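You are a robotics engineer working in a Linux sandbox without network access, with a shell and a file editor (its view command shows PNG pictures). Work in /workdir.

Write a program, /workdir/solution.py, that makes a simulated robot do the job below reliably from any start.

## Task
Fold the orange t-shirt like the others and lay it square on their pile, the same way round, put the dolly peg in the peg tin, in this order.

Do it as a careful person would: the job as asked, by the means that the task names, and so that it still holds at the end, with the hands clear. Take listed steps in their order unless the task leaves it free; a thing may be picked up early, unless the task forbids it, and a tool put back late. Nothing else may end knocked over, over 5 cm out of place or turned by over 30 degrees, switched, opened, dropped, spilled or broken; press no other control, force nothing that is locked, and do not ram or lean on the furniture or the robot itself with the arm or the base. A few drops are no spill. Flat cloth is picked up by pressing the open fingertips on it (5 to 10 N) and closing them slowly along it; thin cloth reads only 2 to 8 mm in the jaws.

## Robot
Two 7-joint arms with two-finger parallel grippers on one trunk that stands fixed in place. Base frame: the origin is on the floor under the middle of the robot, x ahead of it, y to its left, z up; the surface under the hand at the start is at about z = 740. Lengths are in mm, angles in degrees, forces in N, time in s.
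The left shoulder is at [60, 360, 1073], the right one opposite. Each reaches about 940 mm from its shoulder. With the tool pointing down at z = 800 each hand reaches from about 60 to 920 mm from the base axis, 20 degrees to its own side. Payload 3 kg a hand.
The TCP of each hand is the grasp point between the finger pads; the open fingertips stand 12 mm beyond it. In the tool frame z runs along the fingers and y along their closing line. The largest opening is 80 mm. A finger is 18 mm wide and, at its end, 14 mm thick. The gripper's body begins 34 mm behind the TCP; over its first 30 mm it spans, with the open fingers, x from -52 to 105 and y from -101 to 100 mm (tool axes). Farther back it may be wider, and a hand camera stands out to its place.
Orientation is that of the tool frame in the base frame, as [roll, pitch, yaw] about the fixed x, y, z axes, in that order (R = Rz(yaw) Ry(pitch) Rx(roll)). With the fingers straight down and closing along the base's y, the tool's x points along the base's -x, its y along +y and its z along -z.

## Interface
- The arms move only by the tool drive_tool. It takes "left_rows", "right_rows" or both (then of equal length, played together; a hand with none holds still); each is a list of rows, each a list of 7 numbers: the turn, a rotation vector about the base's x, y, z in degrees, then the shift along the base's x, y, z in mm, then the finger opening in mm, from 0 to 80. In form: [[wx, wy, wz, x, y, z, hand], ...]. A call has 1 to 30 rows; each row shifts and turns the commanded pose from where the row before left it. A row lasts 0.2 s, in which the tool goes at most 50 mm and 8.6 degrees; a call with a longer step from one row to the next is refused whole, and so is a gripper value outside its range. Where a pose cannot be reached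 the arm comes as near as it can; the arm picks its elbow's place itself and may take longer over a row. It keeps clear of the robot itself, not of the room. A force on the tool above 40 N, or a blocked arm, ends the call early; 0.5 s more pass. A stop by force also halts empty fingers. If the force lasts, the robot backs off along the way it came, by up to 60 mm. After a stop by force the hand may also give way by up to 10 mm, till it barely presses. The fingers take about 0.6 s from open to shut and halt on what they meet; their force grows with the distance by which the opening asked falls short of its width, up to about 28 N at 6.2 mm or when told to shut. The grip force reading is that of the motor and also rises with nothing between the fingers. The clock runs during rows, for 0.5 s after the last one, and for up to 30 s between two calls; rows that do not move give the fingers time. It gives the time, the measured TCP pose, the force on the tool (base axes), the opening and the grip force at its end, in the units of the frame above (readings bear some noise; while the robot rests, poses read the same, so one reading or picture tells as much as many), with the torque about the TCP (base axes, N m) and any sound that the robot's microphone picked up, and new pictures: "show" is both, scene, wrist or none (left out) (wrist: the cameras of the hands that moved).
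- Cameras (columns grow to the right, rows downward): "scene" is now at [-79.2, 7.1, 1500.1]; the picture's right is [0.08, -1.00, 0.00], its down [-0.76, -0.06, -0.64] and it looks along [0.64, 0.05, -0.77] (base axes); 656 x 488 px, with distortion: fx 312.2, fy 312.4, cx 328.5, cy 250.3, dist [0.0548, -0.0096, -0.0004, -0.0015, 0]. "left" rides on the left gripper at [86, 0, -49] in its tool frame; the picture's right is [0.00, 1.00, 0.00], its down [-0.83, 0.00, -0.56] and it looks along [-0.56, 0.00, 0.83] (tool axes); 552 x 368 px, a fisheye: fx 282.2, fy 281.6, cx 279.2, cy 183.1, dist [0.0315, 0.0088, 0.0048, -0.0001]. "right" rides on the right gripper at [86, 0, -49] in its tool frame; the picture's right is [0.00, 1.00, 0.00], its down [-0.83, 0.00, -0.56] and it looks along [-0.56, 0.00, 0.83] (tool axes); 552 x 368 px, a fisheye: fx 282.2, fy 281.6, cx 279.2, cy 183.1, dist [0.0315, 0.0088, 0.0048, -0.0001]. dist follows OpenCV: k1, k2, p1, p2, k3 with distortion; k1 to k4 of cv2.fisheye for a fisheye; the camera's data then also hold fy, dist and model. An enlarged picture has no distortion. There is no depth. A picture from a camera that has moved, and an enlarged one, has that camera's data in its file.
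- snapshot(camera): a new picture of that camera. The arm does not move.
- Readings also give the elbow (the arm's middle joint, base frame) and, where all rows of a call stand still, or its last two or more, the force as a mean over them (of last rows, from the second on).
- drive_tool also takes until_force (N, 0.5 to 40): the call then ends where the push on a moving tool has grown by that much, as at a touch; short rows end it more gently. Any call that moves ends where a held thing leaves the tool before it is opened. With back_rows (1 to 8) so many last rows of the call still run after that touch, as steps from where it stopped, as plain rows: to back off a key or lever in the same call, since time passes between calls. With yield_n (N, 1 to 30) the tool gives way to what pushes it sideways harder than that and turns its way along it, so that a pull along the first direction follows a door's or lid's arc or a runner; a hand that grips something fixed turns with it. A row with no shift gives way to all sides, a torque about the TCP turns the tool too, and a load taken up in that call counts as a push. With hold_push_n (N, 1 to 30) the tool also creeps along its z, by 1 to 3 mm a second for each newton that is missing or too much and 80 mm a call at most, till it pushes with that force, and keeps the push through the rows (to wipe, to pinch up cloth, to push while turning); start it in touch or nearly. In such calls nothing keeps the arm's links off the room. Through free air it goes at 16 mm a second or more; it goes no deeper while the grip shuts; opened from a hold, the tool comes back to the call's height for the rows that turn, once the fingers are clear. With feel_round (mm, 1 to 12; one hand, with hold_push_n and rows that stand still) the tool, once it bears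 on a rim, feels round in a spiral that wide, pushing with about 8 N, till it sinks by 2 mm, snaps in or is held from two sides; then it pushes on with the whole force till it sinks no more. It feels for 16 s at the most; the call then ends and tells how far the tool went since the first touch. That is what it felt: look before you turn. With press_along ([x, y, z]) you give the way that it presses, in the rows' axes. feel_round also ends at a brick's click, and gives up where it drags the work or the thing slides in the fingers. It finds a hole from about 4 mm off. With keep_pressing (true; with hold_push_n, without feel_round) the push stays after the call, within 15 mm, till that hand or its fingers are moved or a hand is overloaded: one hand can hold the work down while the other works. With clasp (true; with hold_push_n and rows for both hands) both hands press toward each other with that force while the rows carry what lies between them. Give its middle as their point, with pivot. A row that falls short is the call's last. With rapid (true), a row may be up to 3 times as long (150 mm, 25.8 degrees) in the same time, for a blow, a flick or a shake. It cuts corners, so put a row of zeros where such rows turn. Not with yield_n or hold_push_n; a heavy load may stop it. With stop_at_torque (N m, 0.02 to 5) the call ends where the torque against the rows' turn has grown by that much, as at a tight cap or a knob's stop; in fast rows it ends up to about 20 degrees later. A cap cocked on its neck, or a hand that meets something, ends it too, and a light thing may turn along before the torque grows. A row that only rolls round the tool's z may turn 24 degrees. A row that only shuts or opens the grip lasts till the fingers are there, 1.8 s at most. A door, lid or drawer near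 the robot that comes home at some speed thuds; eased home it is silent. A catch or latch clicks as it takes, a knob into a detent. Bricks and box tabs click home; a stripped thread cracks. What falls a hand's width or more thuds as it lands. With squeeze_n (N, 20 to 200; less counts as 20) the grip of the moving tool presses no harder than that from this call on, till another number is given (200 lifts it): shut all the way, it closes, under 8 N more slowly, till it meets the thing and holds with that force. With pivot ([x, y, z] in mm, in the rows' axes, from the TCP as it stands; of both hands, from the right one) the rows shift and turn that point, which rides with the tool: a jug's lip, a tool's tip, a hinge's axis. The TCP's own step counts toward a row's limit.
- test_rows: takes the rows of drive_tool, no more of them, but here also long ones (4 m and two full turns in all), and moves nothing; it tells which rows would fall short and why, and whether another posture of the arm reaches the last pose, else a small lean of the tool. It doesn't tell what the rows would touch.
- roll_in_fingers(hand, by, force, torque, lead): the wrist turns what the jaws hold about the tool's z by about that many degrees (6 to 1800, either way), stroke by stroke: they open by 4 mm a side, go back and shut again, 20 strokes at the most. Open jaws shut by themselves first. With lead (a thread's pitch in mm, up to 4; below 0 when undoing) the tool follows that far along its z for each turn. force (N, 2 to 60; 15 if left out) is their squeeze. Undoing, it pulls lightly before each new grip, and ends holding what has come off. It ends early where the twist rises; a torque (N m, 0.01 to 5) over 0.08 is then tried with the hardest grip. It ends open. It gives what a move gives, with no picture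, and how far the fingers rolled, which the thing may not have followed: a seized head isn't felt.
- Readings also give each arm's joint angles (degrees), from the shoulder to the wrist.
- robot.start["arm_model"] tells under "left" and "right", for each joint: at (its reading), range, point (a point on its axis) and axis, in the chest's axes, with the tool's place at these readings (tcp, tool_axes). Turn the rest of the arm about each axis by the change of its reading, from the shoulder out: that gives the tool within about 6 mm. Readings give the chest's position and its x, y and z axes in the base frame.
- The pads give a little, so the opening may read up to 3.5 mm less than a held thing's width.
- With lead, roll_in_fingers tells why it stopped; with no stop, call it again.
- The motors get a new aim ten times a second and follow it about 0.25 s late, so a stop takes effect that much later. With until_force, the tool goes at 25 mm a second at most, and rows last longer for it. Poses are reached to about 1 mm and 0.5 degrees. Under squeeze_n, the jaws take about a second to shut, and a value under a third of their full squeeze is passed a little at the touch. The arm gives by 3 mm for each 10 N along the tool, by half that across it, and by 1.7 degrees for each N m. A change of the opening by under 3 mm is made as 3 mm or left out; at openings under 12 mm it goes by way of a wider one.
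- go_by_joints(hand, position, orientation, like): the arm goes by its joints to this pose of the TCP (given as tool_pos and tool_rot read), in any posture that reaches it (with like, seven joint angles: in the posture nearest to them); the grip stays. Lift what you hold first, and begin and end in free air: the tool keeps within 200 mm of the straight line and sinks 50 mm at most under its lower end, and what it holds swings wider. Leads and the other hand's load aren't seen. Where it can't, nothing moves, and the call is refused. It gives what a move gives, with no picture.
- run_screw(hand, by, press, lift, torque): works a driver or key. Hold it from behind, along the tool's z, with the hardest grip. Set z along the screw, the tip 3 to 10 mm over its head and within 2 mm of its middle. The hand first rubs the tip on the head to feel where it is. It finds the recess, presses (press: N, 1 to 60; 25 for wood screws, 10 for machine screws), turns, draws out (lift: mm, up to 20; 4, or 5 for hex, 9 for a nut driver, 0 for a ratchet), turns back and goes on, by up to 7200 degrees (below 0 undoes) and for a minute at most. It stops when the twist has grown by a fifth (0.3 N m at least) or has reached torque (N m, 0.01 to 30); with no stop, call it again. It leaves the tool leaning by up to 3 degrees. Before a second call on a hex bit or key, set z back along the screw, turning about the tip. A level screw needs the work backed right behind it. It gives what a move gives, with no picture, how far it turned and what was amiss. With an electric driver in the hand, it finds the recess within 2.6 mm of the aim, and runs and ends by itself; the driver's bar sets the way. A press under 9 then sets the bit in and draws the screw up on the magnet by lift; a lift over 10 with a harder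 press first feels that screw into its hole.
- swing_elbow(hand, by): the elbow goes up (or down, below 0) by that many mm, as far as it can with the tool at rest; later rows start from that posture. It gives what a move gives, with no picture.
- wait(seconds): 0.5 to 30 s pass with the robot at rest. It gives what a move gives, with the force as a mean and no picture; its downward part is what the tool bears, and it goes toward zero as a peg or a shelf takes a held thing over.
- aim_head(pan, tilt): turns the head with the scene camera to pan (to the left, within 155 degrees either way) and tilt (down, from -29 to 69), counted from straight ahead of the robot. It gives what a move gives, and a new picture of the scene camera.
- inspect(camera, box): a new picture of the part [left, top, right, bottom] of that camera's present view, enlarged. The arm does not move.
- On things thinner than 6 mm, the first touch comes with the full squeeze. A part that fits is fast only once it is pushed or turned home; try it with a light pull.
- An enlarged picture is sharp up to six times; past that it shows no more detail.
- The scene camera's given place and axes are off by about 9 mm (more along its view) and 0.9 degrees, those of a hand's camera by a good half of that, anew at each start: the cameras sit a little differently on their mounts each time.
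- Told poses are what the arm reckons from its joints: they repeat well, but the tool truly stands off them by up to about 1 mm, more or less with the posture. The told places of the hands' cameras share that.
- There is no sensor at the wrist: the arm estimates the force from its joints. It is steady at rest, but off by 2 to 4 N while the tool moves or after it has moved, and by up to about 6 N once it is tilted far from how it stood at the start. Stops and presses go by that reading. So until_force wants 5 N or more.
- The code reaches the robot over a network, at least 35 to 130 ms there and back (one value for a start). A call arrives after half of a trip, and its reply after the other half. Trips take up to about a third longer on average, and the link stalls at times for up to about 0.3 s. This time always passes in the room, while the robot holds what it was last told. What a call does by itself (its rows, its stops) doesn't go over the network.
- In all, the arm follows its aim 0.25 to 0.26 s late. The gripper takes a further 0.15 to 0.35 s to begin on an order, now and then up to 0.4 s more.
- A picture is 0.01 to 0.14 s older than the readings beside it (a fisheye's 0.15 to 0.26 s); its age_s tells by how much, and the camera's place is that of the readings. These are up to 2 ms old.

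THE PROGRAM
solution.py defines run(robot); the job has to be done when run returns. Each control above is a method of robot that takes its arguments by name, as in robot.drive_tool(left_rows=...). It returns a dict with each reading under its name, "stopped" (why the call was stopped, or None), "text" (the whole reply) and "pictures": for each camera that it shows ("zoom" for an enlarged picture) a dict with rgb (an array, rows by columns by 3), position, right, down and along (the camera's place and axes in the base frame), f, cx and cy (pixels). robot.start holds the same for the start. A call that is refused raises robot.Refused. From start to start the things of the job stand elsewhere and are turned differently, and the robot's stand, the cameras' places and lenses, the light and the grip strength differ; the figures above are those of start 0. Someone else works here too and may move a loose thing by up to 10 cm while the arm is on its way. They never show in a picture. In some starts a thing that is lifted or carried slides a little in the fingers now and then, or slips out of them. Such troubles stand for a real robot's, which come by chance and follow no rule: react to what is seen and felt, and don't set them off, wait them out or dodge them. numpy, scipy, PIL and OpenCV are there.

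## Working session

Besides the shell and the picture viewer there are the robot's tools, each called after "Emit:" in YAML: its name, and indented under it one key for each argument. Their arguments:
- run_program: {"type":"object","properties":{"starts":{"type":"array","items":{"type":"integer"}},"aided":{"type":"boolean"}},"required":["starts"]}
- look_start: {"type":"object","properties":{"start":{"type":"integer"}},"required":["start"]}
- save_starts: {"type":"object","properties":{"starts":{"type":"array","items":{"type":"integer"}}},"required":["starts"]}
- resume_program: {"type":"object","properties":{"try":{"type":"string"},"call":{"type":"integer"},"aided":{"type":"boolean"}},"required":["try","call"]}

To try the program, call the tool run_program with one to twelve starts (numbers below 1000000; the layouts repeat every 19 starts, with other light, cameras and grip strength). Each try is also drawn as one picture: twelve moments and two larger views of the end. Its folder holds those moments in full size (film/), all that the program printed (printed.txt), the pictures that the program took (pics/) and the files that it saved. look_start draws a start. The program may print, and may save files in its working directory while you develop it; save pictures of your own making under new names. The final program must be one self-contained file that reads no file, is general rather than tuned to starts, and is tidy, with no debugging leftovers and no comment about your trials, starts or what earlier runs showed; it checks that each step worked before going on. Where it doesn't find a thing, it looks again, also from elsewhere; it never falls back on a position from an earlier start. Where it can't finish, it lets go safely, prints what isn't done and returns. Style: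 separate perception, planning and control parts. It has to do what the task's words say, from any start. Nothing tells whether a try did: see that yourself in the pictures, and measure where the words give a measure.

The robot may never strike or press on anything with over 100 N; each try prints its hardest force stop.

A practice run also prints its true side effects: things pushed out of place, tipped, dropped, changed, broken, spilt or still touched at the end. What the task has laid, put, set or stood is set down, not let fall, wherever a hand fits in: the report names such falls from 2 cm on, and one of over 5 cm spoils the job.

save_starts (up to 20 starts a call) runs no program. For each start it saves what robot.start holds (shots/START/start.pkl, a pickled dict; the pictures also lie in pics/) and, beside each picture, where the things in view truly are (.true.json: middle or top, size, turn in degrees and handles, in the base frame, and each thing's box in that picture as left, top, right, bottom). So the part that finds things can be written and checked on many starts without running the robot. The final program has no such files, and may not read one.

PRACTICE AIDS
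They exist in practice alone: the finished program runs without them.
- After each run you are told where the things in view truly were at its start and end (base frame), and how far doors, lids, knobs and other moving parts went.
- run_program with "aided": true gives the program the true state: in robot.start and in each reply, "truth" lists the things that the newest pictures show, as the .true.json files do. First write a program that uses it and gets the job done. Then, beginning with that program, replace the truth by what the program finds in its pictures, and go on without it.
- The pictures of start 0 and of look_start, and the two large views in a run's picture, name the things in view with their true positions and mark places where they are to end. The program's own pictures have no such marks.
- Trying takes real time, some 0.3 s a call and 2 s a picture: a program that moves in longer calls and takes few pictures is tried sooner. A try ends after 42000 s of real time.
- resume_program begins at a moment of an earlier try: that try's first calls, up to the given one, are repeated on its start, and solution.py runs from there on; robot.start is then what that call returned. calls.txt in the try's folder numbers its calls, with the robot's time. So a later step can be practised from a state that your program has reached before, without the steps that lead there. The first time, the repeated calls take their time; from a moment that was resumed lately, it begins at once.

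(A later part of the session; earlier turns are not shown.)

```bash
cd /workdir && wc -l src/*.py && cat src/a_common.py src/b1_view.py
```

```text
   77 src/a_common.py
  122 src/b1_view.py
  132 src/b2_things.py
  213 src/b3_shirt.py
   87 src/b4_slab.py
  286 src/c1_plan.py
  148 src/c2_fold.py
  213 src/d1_arms.py
  128 src/e1_unfold.py
  236 src/e2_fold.py
 1642 total
"""Fold the orange t-shirt, lay it on the pile of folded shirts, then put the dolly peg in its tin.

Lengths are in mm and angles in degrees, in the base frame. A hand's pose is the vector
[x, y, z, yaw, lean_x, lean_y]: the fingers point down, turned by yaw, and the top of the
hand leans toward (lean_x, lean_y) by that vector's length.
"""
import itertools
from collections import namedtuple
from contextlib import contextmanager, suppress

import cv2
import numpy as np
from scipy import ndimage, optimize, stats
from scipy.spatial.transform import Rotation

TABLE = 740.0
PILE_TOP, TIN_FLOOR, TIN_RIM = TABLE + 42.0, TABLE + 4.0, TABLE + 30.0
PEG_LENGTH, PEG_WIDTH, PEG_OPENING = 100.0, 16.0, 40.0
HANDS = ('left', 'right')
SIDE = {'left': 1.0, 'right': -1.0}
OTHER = {'left': 'right', 'right': 'left'}
DOWN = np.diag([-1.0, 1.0, -1.0])
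OPEN = 80.0
# The hands' cameras: place and axes in the tool frame, and their pictures in pixels.
CAMERA = np.array([86.0, 0.0, -49.0])
CAMERA_AXES = np.array([[0.0, 1.0, 0.0], [-0.83, 0.0, -0.56], [-0.56, 0.0, 0.83]])
PICTURE_SIZE, FOCAL_LENGTH = np.array([552, 368]), 282.0


class Setback(Exception):
    """A step did not work; the job lets go, looks again and goes on from what it sees."""


def unit(angle):
    return np.array([np.cos(np.radians(angle)), np.sin(np.radians(angle))])


def heading(vector):
    return np.degrees(np.arctan2(vector[1], vector[0]))


def wrap(angle, period=360.0):
    return (angle + period / 2) % period - period / 2


def length(vectors):
    return np.linalg.norm(vectors, axis=-1)


def turned(points, angle):
    c, s = unit(angle)
    return np.asarray(points, float) @ np.array([[c, s], [-s, c]])


def make_pose(point, z, yaw, lean=(0.0, 0.0)):
    return np.array([point[0], point[1], z, yaw, lean[0], lean[1]], float)


def at_height(pose, z):
    return make_pose(pose, z, pose[3], pose[4:])


def tool_axes(pose):
    lean = Rotation.from_rotvec([-pose[5], pose[4], 0.0], degrees=True)
    return (lean * Rotation.from_euler('z', pose[3], degrees=True)).as_matrix() @ DOWN


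class Frame(namedtuple('Frame', 'origin angle')):
    """A place and a direction on the table."""

    def to_table(self, points):
        return self.origin + turned(points, self.angle)

    def from_table(self, points):
        return turned(np.asarray(points) - self.origin, -self.angle)


# ======================================================================================
# Perception
# ======================================================================================

class Grid:
    """A raster on the table: columns run along x and rows along y."""

    def __init__(self, low, high, cell):
        self.low, self.cell = np.array(low, float), cell
        self.points = np.stack(np.meshgrid(*(np.arange(a, b, cell) for a, b in zip(low, high))), -1)

    def place(self, cells):
        return self.low + np.asarray(cells, float) * self.cell

    def cells(self, points):
        return (np.asarray(points) - self.low) / self.cell

    def read(self, image, points):
        cells = self.cells(points)
        return ndimage.map_coordinates(image, [cells[..., 1], cells[..., 0]], order=1, mode='nearest')

    def fill(self, *polygons):
        image = np.zeros(self.points.shape[:2], np.uint8)
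        for polygon in polygons:
            if len(polygon) > 2:
                cv2.fillPoly(image, [np.round(self.cells(polygon) * 16).astype(np.int32)], 1, shift=4)
        return image > 0

    def outline(self, mask):
        contours, _ = cv2.findContours(mask.astype(np.uint8), cv2.RETR_EXTERNAL, cv2.CHAIN_APPROX_NONE)
        return self.place(max(contours, key=len)[:, 0])


class View:
    """A picture of a hand's camera; mount is that camera's shift and turn off its told place."""

    def __init__(self, picture, pose, mount):
        tool = tool_axes(pose)
        told = np.column_stack([picture['right'], picture['down'], picture['along']])
        self.rgb = np.ascontiguousarray(picture['rgb'])
        self.origin = np.array(picture['position']) + tool @ mount[:3]
        self.axes = Rotation.from_rotvec(tool @ mount[3:], degrees=True).as_matrix() @ told
        self.centre = np.array([picture['cx'], picture['cy']])
        self.focal = np.array([picture['f'], picture.get('fy', picture['f'])])
        self.fisheye = picture['dist'] if picture.get('model') == 'fisheye' else None

    def from_above(self, grid, z):
        """The picture laid on the level z, and where it shows that level clear of the open fingers."""
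        points = np.dstack([grid.points, np.full(grid.points.shape[:2], z)])
        local = (points - self.origin) @ self.axes
        across = length(local[..., :2]) + 1e-9
        angle = np.minimum(np.arctan2(across, local[..., 2]), 1.5)
        radius = np.tan(angle) if self.fisheye is None else angle * np.polyval([*self.fisheye[::-1], 1], angle ** 2)
        pixels = (self.centre + self.focal * local[..., :2] * (radius / across)[..., None]).astype(np.float32)
        inside = np.all((pixels > 1) & (pixels < np.array(self.rgb.shape[1::-1]) - 2), -1)
        fingers = (local[..., 1] > 0.31 * local[..., 2]) & (np.abs(local[..., 0]) > 0.28 * local[..., 2])
        return cv2.remap(self.rgb, pixels, None, cv2.INTER_LINEAR), inside & ~fingers

    def bearings(self, points, z):
        rays = np.column_stack([points, np.full(len(points), z)]) - self.origin
        return rays / length(rays)[:, None] @ self.axes


def common_features(views):
    """For each two views, the bearings of the small features that both of them show."""
    grid, z, patch = Grid((200, -1000), (1100, 1000), 2.0), TABLE + 10, (15, 15)
    details, usable = [], []
    for view in views:
        rgb, seen = view.from_above(grid, z)
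        grey = np.log(rgb.mean(-1) + 6)
        fine = cv2.GaussianBlur(grey, (0, 0), 1) - cv2.GaussianBlur(grey, (0, 0), 5)
        details.append(np.clip(128 + 300 * fine, 0, 255).astype(np.uint8))
        usable.append(ndimage.minimum_filter(seen, 25))
    for i, j in itertools.combinations(range(len(views)), 2):
        mask = (usable[i] & usable[j]).astype(np.uint8)
        first = cv2.goodFeaturesToTrack(details[i], 400, 0.02, 6, mask=mask, blockSize=7)
        if first is None:
            continue
        second = cv2.calcOpticalFlowPyrLK(details[i], details[j], first, None, winSize=patch, maxLevel=2)[0]
        alike = [cv2.matchTemplate(cv2.getRectSubPix(details[i], patch, a), cv2.getRectSubPix(details[j], patch, b),
                                   cv2.TM_CCOEFF_NORMED)[0, 0] > 0.85 for a, b in zip(first[:, 0], second[:, 0])]
        yield (i, j, views[i].bearings(grid.place(first[alike, 0]), z),
               views[j].bearings(grid.place(second[alike, 0]), z))


def find_mount(shots):
    """How a hand's camera sits, from pictures at several poses: the rays to one feature must meet."""
    mount, usual = np.zeros(6), np.array([3.0, 3.0, 3.0, 0.3, 0.3, 0.3])
    pairs = list(common_features([View(picture, pose, mount) for picture, pose in shots]))

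    def misses(trial):
        views = [View(picture, pose, trial) for picture, pose in shots]
        pixels = [np.zeros(0)]
        for i, j, first, second in pairs:
            base = views[j].origin - views[i].origin
            a, b = first @ views[i].axes.T, second @ views[j].axes.T
            spread = np.hypot(length(np.cross(a, base)), length(np.cross(b, base)))
            pixels.append(views[i].focal[0] * (np.cross(a, b) @ base) / (spread + 1e-6))
        return np.concatenate(pixels)

    for limit in (10.0, 2.0, 1.0):
        good = np.abs(misses(mount)) < limit
        mount = optimize.least_squares(lambda m: np.r_[misses(m)[good] / 0.5, m / usual], mount,
                                       loss='soft_l1', x_scale=usual).x
    return mount


def tint(rgb):
    """Two colour values that do not depend on brightness: warmth and greenness."""
    level = np.log(cv2.GaussianBlur(rgb.astype(np.float32), (0, 0), 0.8) + 6)
    return np.stack([level[..., 0] - level[..., 2], level[..., 1] - (level[..., 0] + level[..., 2]) / 2], -1)


def find_table_tint(views):
    """The table's colour as this camera shows it; all other colours are judged against it."""
    grid = Grid((350, -500), (800, 500), 5.0)
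    pictures = [view.from_above(grid, TABLE) for view in views]
    tints = np.concatenate([tint(rgb)[seen] for rgb, seen in pictures])
    usual = np.median(tints, 0)
    return np.median(tints[length(tints - usual) < 0.12], 0)
```

```bash
cd /workdir && cat src/b2_things.py
```

```text
def blobs(mask, grid, least):
    """The connected parts of a mask that cover at least that many square mm, largest first."""
    _, labels, sizes, _ = cv2.connectedComponentsWithStats(mask.astype(np.uint8))
    areas = sizes[1:, cv2.CC_STAT_AREA] * grid.cell ** 2
    return [labels == index + 1 for index in np.argsort(-areas) if areas[index] >= least]


def find_blob(mask, grid, areas, name):
    """The outline of the largest part of a mask whose area lies in a range."""
    parts = [part for part in blobs(mask, grid, areas[0]) if part.sum() * grid.cell ** 2 < areas[1]]
    if not parts:
        raise Setback(f'{name} is not in sight')
    return grid.outline(parts[0])


def depth_inside(mask, grid):
    return np.minimum(cv2.distanceTransform(mask.astype(np.uint8), cv2.DIST_L2, 5), 1e4) * grid.cell


def without_specks(mask, grid, size):
    cells = int(size / grid.cell) | 1
    return cv2.morphologyEx(mask.astype(np.uint8), cv2.MORPH_OPEN, np.ones((cells, cells), np.uint8)) > 0


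def bare_table(tints, seen, grid):
    """Where the colour is the table's usual one, and where it drifts off that only slowly, as it does with the light."""
    def near(colour):
        return seen & np.all(np.abs(tints - colour) < (0.16, 0.06), -1)

    usual = bare = near(0.0)
    window = (int(110 / grid.cell),) * 2
    for _ in range(4):
        wide = without_specks(bare, grid, 40).astype(np.float32)
        bare = usual | near(cv2.blur(tints * wide[..., None], window) / (cv2.blur(wide, window) + 0.08)[..., None])
    return usual, bare


class Sight:
    """A view laid on a level of the table and sorted by colour."""

    def __init__(self, view, table_tint, grid, z):
        self.view, self.table_tint, self.grid = view, table_tint, grid
        self.rgb, self.seen = view.from_above(grid, z)
        tints = tint(self.rgb) - table_tint
        warm, green = np.moveaxis(tints, -1, 0)
        self.greenness = green
        self.usual, self.bare = bare_table(tints, self.seen, grid)
        self.orange = without_specks(self.seen & (warm > 0.8) & (np.abs(green + 0.04) < 0.17), grid, 3)
        self.yellow = without_specks(self.seen & (warm > 0.7) & (green > 0.14), grid, 3)
        self.wood = without_specks(self.seen & (np.abs(warm - 0.62) < 0.28) & (np.abs(green - 0.04) < 0.09), grid, 3)
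        self.green = without_specks(self.seen & (warm < 0.45) & (green > 0.19), grid, 3)

    def on_level(self, z):
        return Sight(self.view, self.table_tint, self.grid, z)


class TableMap:
    """Where the table is and what stands on it."""

    GRID = Grid((150, -1050), (1150, 900), 3.0)

    def __init__(self, sights):
        grid = self.GRID
        self.sights = sights
        usual = blobs(without_specks(self.agreed('usual', 0.3), grid, 12), grid, 1e5)
        if not usual:
            raise Setback('the table is not in sight')
        rows = np.flatnonzero(usual[0].any(1))
        near = grid.points[rows, usual[0][rows].argmax(1)]
        slope, offset = stats.siegelslopes(near[:, 0], near[:, 1])
        outline = grid.outline(usual[0] & (grid.points @ (1, -slope) >= offset))
        self.top = grid.fill(cv2.convexHull(outline.astype(np.float32))[:, 0])
        self.from_edge = depth_inside(self.top, grid) - depth_inside(~self.top, grid)
        self.far_edge = np.where(self.top, grid.points[..., 0], 0).max(1)
        bare = blobs(without_specks(self.top & self.agreed('bare', 0.3), grid, 12), grid, 0)[0]
        self._set_things(self.top & ~bare, self.agreed('yellow') | self.agreed('wood'))

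    def agreed(self, colour, share=0.5):
        seen = sum(sight.seen.astype(int) for sight in self.sights)
        return sum(getattr(sight, colour).astype(int) for sight in self.sights) > share * seen

    def _find(self, colour, areas, name):
        return find_blob(self.agreed(colour) & (self.from_edge > -9), self.GRID, areas, name).mean(0)

    def find_shirt(self):
        return self._find('orange', (6e3, 3e5), 'the orange shirt')

    def find_pile(self):
        return self._find('green', (15e3, 9e4), 'the pile of shirts')

    def find_tin(self):
        return self._find('yellow', (6e3, 4e4), 'the peg tin')

    def find_peg(self):
        ground = self.agreed('bare') | self.agreed('yellow')
        return find_peg([self.agreed('wood', share) & self.top for share in (0.3, 0.5)], ground, self.GRID).origin

    def _set_things(self, things, low):
        grid = self.GRID
        self.things, self.low = without_specks(things & (self.from_edge > 9), grid, 8), low
        tall = without_specks(self.things & (depth_inside(~without_specks(low, grid, 8), grid) > 15), grid, 8)
        tall = ~without_specks(~tall, grid, 70)
        self.from_things, self.from_tall = (depth_inside(~mask, grid) - depth_inside(mask, grid)
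                                            for mask in (self.things | tall, tall))

    def update(self, sight):
        """Take in what has moved; what the shirt hides stays as it was last seen."""
        sight = Sight(sight.view, sight.table_tint, self.GRID, TABLE)
        known = ndimage.minimum_filter(sight.seen, 5)
        known &= depth_inside(~ndimage.binary_fill_holes(sight.orange), self.GRID) > 25
        self._set_things(np.where(known, ~sight.bare, self.things),
                         np.where(known, sight.yellow | sight.wood, self.low))

    def leave_out(self, polygon):
        self._set_things(self.things & ~self.GRID.fill(polygon), self.low)

    def clearance(self, points, tall=False):
        """How far points are from all things, or from those that are taller than the tin."""
        return self.GRID.read(self.from_tall if tall else self.from_things, points)

    def inset(self, points):
        return self.GRID.read(self.from_edge, points)

    def overreach(self, points):
        """How far points reach beyond the table's far edge, behind which tall things may stand."""
        rows = self.far_edge > np.median(self.far_edge) - 100
        return (points[:, 0] - np.interp(points[:, 1], self.GRID.points[rows, 0, 1], self.far_edge[rows])).max()

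    def room(self, points):
        return np.minimum(self.clearance(points), self.inset(points))
```

```bash
cd /workdir && cat src/b3_shirt.py src/b4_slab.py
```

```text
def mirrored(half):
    return np.vstack([half, np.array(half, float)[::-1] * (1, -1)])


# The cut of the t-shirt: x runs from the hem to the collar. TRUNK leaves out the sleeves' loose ends.
SHIRT_LENGTH, HEM, CUFF, SHOULDER_END, PRINT = 435.0, (0.0, 158.0), (310.0, 225.0), (402.0, 133.0), (290.0, 0.0)
SHIRT = mirrored([HEM, (265, 160), (255, 192), (337, 246), SHOULDER_END, (SHIRT_LENGTH, 56), (423, 25)])
TRUNK = mirrored([HEM, (265, 160), (270, 182), (368, 188), SHOULDER_END, (SHIRT_LENGTH, 56), (423, 25)])
# The outline of the collar: x runs from between its tips toward the hem.
COLLAR = mirrored([(19, 84), (12, 64), (0, 55), (4, 38), (6, 12)])

Edge = namedtuple('Edge', 'point inward')


class Cloth:
    """The orange shirt as seen from above."""

    def __init__(self, sight):
        self.sight, self.grid = sight, sight.grid
        self.outline = find_blob(sight.orange, sight.grid, (3e3, 3e5), 'the orange shirt')
        self.mask = self.grid.fill(self.outline)
        self.points = self.grid.points[self.mask]
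        self.middle = self.points.mean(0)
        self.area = len(self.points) * self.grid.cell ** 2
        self.print_shows = bool(blobs(without_specks(self.mask & ~sight.orange & ~sight.bare, self.grid, 9),
                                      self.grid, 400))

    def innermost(self):
        return self.points[np.argmax(depth_inside(self.mask, self.grid)[self.mask])]

    def edge_at(self, point, radius=45.0):
        """The edge at a point of the outline, and the share of a disc there that is cloth."""
        near = self.points[length(self.points - point) < radius]
        return Edge(point, heading(near.mean(0) - point)), len(near) * (self.grid.cell / radius) ** 2 / np.pi

    def tips(self, cost):
        """The corners that stick out, first those that are sharp and whose place costs little."""
        hull = cv2.convexHull(self.outline.astype(np.float32))[:, 0].astype(float)
        ranked = sorted(map(self.edge_at, hull), key=lambda tip: 300 * tip[1] + cost(tip[0].point))
        tips = []
        for edge, _ in ranked:
            if all(length(edge.point - tip.point) > 40 for tip in tips):
                tips.append(edge)
        return tips

    def outermost(self, near, direction, radius):
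        """The point of the outline near a place that lies farthest in a direction."""
        distance = length(self.outline - near)
        close = self.outline[distance <= max(radius, distance.min() + 10)]
        return close[np.argmax(close @ unit(direction))]


def cut(polygon, normal, offset):
    """The part of a polygon where point @ normal <= offset."""
    over = polygon @ normal - offset
    part = []
    for a, b, over_a, over_b in zip(polygon, np.roll(polygon, -1, 0), over, np.roll(over, -1)):
        if over_a <= 0:
            part.append(a)
        if over_a * over_b < 0:
            part.append(a + (b - a) * over_a / (over_a - over_b))
    return np.reshape(part, (-1, 2))


class Lie(namedtuple('Lie', 'x y angle scale_x scale_y crease_angle crease_offset')):
    """How the shirt lies: spread out, with what is beyond one straight crease turned over."""

    NO_CREASE = 1000.0

    def beyond(self, points):
        return np.asarray(points) @ unit(self.crease_angle) - self.crease_offset

    def to_table(self, points):
        folded = points - 2 * np.maximum(self.beyond(points), 0)[..., None] * unit(self.crease_angle)
        return turned(folded * (self.scale_x, self.scale_y), self.angle) + (self.x, self.y)

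    def layers(self, shape):
        normal = unit(self.crease_angle)
        return [self.to_table(cut(shape, sign * normal, sign * self.crease_offset)) for sign in (1, -1)]

    def misfit(self, mask, grid):
        """The share of the seen cloth that this lie fails to explain."""
        trunk, whole = grid.fill(*self.layers(TRUNK)), grid.fill(*self.layers(SHIRT))
        wrong = (trunk & ~mask).sum() + (mask & ~whole).sum() + 0.3 * (whole & ~trunk & ~mask).sum()
        return wrong / mask.sum() + 3 * ((self.scale_x - 0.98) ** 2 + (self.scale_y - 0.98) ** 2)


class LieFinder:
    """Fits the shirt's cut to its outline: coarsely over all creases and turns, then finely."""

    STEP = 5

    def __init__(self):
        grid = Grid((-500, -600), (900, 600), 6.0)
        self.lies = [Lie(0, 0, 0, 0.98, 0.98, 0, Lie.NO_CREASE)]
        for angle in range(0, 180, 10):
            along = SHIRT @ unit(angle)
            self.lies += [Lie(0, 0, 0, 0.98, 0.98, angle, offset)
                          for offset in np.arange(along.min() + 50, along.max() - 40, 20)]
        self.middles, self.spectra, self.areas = map(np.array, zip(*(
            self._signature(grid.fill(*lie.layers(SHIRT)), grid) for lie in self.lies)))

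    def _signature(self, mask, grid):
        middle = grid.points[mask].mean(0)
        radii = np.arange(5.0, 340.0, 10.0)
        rings = middle + radii[:, None, None] * unit(np.arange(0, 360, self.STEP)).T
        polar = grid.read(mask.astype(np.float32), rings) * np.sqrt(radii)[:, None]
        return middle, np.fft.rfft(polar), (polar ** 2).sum()

    def fit(self, cloth, creased):
        """The best lie with or without a crease, and its misfit."""
        grid = Grid(cloth.middle - 360, cloth.middle + 360, 4.0)
        mask = grid.fill(cloth.outline[::4])
        middle, spectrum, _ = self._signature(mask, grid)
        wrong = self.areas[:, None] - 2 * np.fft.irfft((spectrum * self.spectra.conj()).sum(1))
        wrong[ndimage.minimum_filter1d(wrong, 9, axis=1, mode='wrap') < wrong] = np.inf
        wrong[slice(0, 1) if creased else slice(1, None)] = np.inf
        fits = []
        for index, turn in zip(*np.unravel_index(np.argsort(wrong, None)[:16 if creased else 3], wrong.shape)):
            x, y = middle - turned(self.middles[index], turn * self.STEP)
            rough = self.lies[index]._replace(x=x, y=y, angle=turn * self.STEP)
            fits.append(self._refine(rough, mask, grid, 7 if creased else 5))
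        return min(fits, key=lambda fit: fit[1])

    @staticmethod
    def _refine(rough, mask, grid, free):
        pivot = np.array([SHIRT_LENGTH / 2, 0.0])

        def varied(change):
            lie = Lie(*(np.array(rough) + np.pad(change, (0, 7 - free)) * (12, 12, 4, 0.03, 0.03, 5, 12)))
            lie = lie._replace(crease_offset=lie.crease_offset
                               + pivot @ (unit(lie.crease_angle) - unit(rough.crease_angle)))
            x, y = rough.to_table(pivot) - lie.to_table(pivot) + 2 * np.array(lie[:2]) - rough[:2]
            return lie._replace(x=x, y=y)

        best = optimize.minimize(lambda change: varied(change).misfit(mask, grid), np.zeros(free),
                                 method='Nelder-Mead', options={'initial_simplex': np.eye(free + 1, free, -1),
                                                                'xatol': 0.05, 'fatol': 1e-3, 'maxfev': 250})
        return varied(best.x), best.fun


def cover_depth(lie, part, point):
    """How deep a point on the table lies within the layer that a part of the cut does not belong to."""
    cover = lie.layers(TRUNK)[int(lie.beyond(part) <= 0)].astype(np.float32)
    return cv2.pointPolygonTest(cover, point, True) if len(cover) > 2 else -np.inf


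def find_collar(outline, rough):
    """The collar near a rough frame (origin between its tips, x toward the hem), and how far the outline is off it."""
    grid = Grid(rough.origin - 170, rough.origin + 170, 1.0)
    mask = grid.fill(outline)
    inside = depth_inside(mask, grid) - depth_inside(~mask, grid)
    profile = np.concatenate([np.linspace(a, b, 5) for a, b in zip(COLLAR, COLLAR[1:])])
    origins = rough.to_table(Grid((-40, -40), (41, 41), 2.0).points.reshape(-1, 2))
    fits = []
    for angle in rough.angle + np.arange(-16, 17, 2):
        misses = np.sqrt(np.mean(grid.read(inside, origins[:, None] + turned(profile, angle)) ** 2, 1))
        fits.append((Frame(origins[np.argmin(misses)], angle), misses.min()))
    return min(fits, key=lambda fit: fit[1])


def collar_of(cloth, lie):
    top, below = lie.to_table(np.array([[SHIRT_LENGTH, 0.0], [SHIRT_LENGTH - 10, 0.0]]))
    return find_collar(cloth.outline, Frame(top, heading(below - top)))


def lies_face_up(cloth, lie, point):
    return cloth.print_shows == (lie.beyond(point) * lie.beyond(PRINT) > 0)


def right_and_left(cloth, lie):
    """The signs of the cut's y on the wearer's right and left."""
    return (1, -1) if cloth.print_shows == (lie.beyond(PRINT) <= 0) else (-1, 1)


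def cuffs_of(cloth, lie):
    return lie.to_table(np.array([(CUFF[0], side * CUFF[1]) for side in right_and_left(cloth, lie)]))


def shoulder_holds(cloth, lie):
    """Pairs of free edges on the wearer's right and left shoulder, the best first."""
    collar, miss = collar_of(cloth, lie)
    options = {1: [], -1: []}
    for side, out in itertools.product(options, (80, 96, 112, 130, 150)):
        place = collar.to_table((0.5 * out - 26, side * out))
        edge = Edge(cloth.outline[np.argmin(length(cloth.outline - place))], collar.angle)
        covered = cover_depth(lie, (SHIRT_LENGTH, 0), edge.point + 26 * unit(edge.inward))
        if miss < 4.6 and covered < 10 and length(edge.point - place) < 25:
            options[side].append((abs(out - 112) + 3 * max(covered + 15, 0), edge))
    order = -1 if lies_face_up(cloth, lie, (SHIRT_LENGTH, 0)) else 1
    pairs = sorted(itertools.product(*options.values()), key=lambda pair: pair[0][0] + pair[1][0])
    return [[edge for _, edge in pair[::order]] for pair in pairs]


def hem_holds(cloth, lie):
    """The pair of edges beside the wearer's right and left corner of the hem, if both lie free."""
    edges = []
    for side in right_and_left(cloth, lie):
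        inside = np.array([25, (HEM[1] - 25) * side])
        place, within, above, aside = lie.to_table(inside + [(-25, 25 * side), (0, 0), (1, 0), (0, -15 * side)])
        corner = cloth.outermost(place, heading(place - within), 50)
        if length(corner - place) > 55 or cover_depth(lie, inside, within) > -8:
            return []
        edges.append(Edge(corner + aside - within, heading(above - within)))
    return [edges]


def reach_out(outline, frame, along, side):
    """How far an outline reaches from a frame's x axis to one side, around a place along it."""
    x, y = frame.from_table(outline).T
    return (side * y[np.abs(x - along) < 20]).max(initial=0)


class Slab:
    """Something oblong as seen from above: its frame lies at its middle, with x along its straight sides."""

    def __init__(self, outline, about=None):
        middle, sides, angle = cv2.minAreaRect(outline.astype(np.float32))
        about = angle + 90 * (sides[1] > sides[0]) if about is None else about
        frame = Frame(np.array(middle), about + wrap(angle - about, 90))
        local = frame.from_table(outline)
        flanks = local[np.abs(local[:, 0]) < local[:, 0].max() - 35]
        if len(flanks) > 40:
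            slopes = [stats.siegelslopes(*flanks[flanks[:, 1] * side > 0][::3].T[::-1])[0] for side in (1, -1)]
            frame = Frame(frame.origin, frame.angle + heading((1.0, np.mean(slopes))))
            local = frame.from_table(outline)
        self.outline = outline
        self.frame = Frame(frame.to_table((local.min(0) + local.max(0)) / 2), frame.angle)
        self.size = np.ptp(local, axis=0)
        self.fullness = cv2.contourArea(outline.astype(np.float32)) / self.size.prod()

    def bulge(self):
        """The most by which a part of either side, or of the end that x points away from, stands out of the rest."""
        grid = Grid(-self.size / 2, self.size / 2, 1.0)
        mask = grid.fill(self.frame.from_table(self.outline))
        return max(np.median(side.argmax(0)) for side in (mask, mask[::-1], mask.T))

    def collar(self, direction=1):
        """The collar at the end toward which x points, or at the other end, and how far the outline is off it."""
        end = self.frame.to_table((direction * self.size[0] / 2, 0))
        return find_collar(self.outline, Frame(end, self.frame.angle + 90 + 90 * direction))

    def collar_first(self):
        return self if self.collar()[1] < self.collar(-1)[1] else Slab(self.outline, self.frame.angle + 180)


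def creased_share(cloth, slab):
    """The share of a folded shirt's top, away from its collar, print and rim, that shows sharp shadows."""
    light = np.log(cloth.sight.rgb[..., 0].astype(np.float32) + 6)
    sharp = ndimage.gaussian_gradient_magnitude(light, 2.0) > 0.035
    neck = slab.frame.to_table((slab.size[0] / 2, 0))
    plain = (depth_inside(cloth.sight.orange, cloth.grid) > 14) & (length(cloth.grid.points - neck) > 95)
    return (sharp & plain).sum() / (plain.sum() + 1)


def faults_of_fold(cloth, slab, pile, slack):
    """In what a folded shirt is unlike those on the pile; a slack of 0 asks for the best, one of 1 for what will do."""
    collar, miss = slab.collar()
    aside = abs(slab.frame.from_table(collar.origin)[1])
    checks = {'its size is wrong': np.all(np.abs(slab.size - pile.size - 6 - 4 * slack) < 18 + 5 * slack),
              'it is not square': slab.fullness > 0.82 - 0.03 * slack,
              'something sticks out': slab.bulge() < 12 + 4 * slack,
              'its collar is not in the middle': miss < 7 and aside < 15 + 11 * slack,
              'its front is not on top': cloth.print_shows,
              'it is not smooth': creased_share(cloth, slab) < 0.05 + 0.04 * slack}
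    return [fault for fault, fine in checks.items() if not fine]


def edge_offset(slab, pile):
    """The most by which a corner of a slab lies off the pile's edges."""
    corners = np.array([(1, 1), (1, -1), (-1, -1), (-1, 1)]) / 2
    return np.abs(pile.frame.from_table(slab.frame.to_table(corners * slab.size)) - corners * pile.size).max()


def find_peg(masks, ground, grid):
    """The dolly peg: in one of the masks of wood, a thing of its length and width with its ground all round it."""
    found = []
    for wood in masks:
        for part in blobs(ndimage.binary_closing(wood, np.ones((int(6 / grid.cell) | 1,) * 2)), grid, 500):
            middle, sides, angle = cv2.minAreaRect(grid.points[part].astype(np.float32))
            around = ground[np.abs(depth_inside(~part, grid) - 12) < 4].mean()
            unlike = abs(max(sides) - PEG_LENGTH) / 30 + abs(min(sides) - PEG_WIDTH) / 20 + 2 * (1 - around)
            if unlike < 1.3:
                found.append((unlike, Frame(np.array(middle), angle + 90 * (sides[1] > sides[0]))))
    if not found:
        raise Setback('the dolly peg is not in sight')
    return min(found, key=lambda option: option[0])[1]


def lies_in(peg, tin):
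    ends = peg.to_table([(-PEG_LENGTH / 2, 0), (PEG_LENGTH / 2, 0)])
    return np.all(np.abs(tin.frame.from_table(ends)) < tin.size / 2)


def is_in_place(tin, sight):
    """Whether a close view shows the tin's yellow where the tin was seen before, and not beside it."""
    beyond = (np.abs(tin.frame.from_table(sight.grid.points[sight.yellow])) - tin.size / 2).max(-1)
    return (beyond < 0).sum() > 1500 and (beyond > 11).sum() < 120
```

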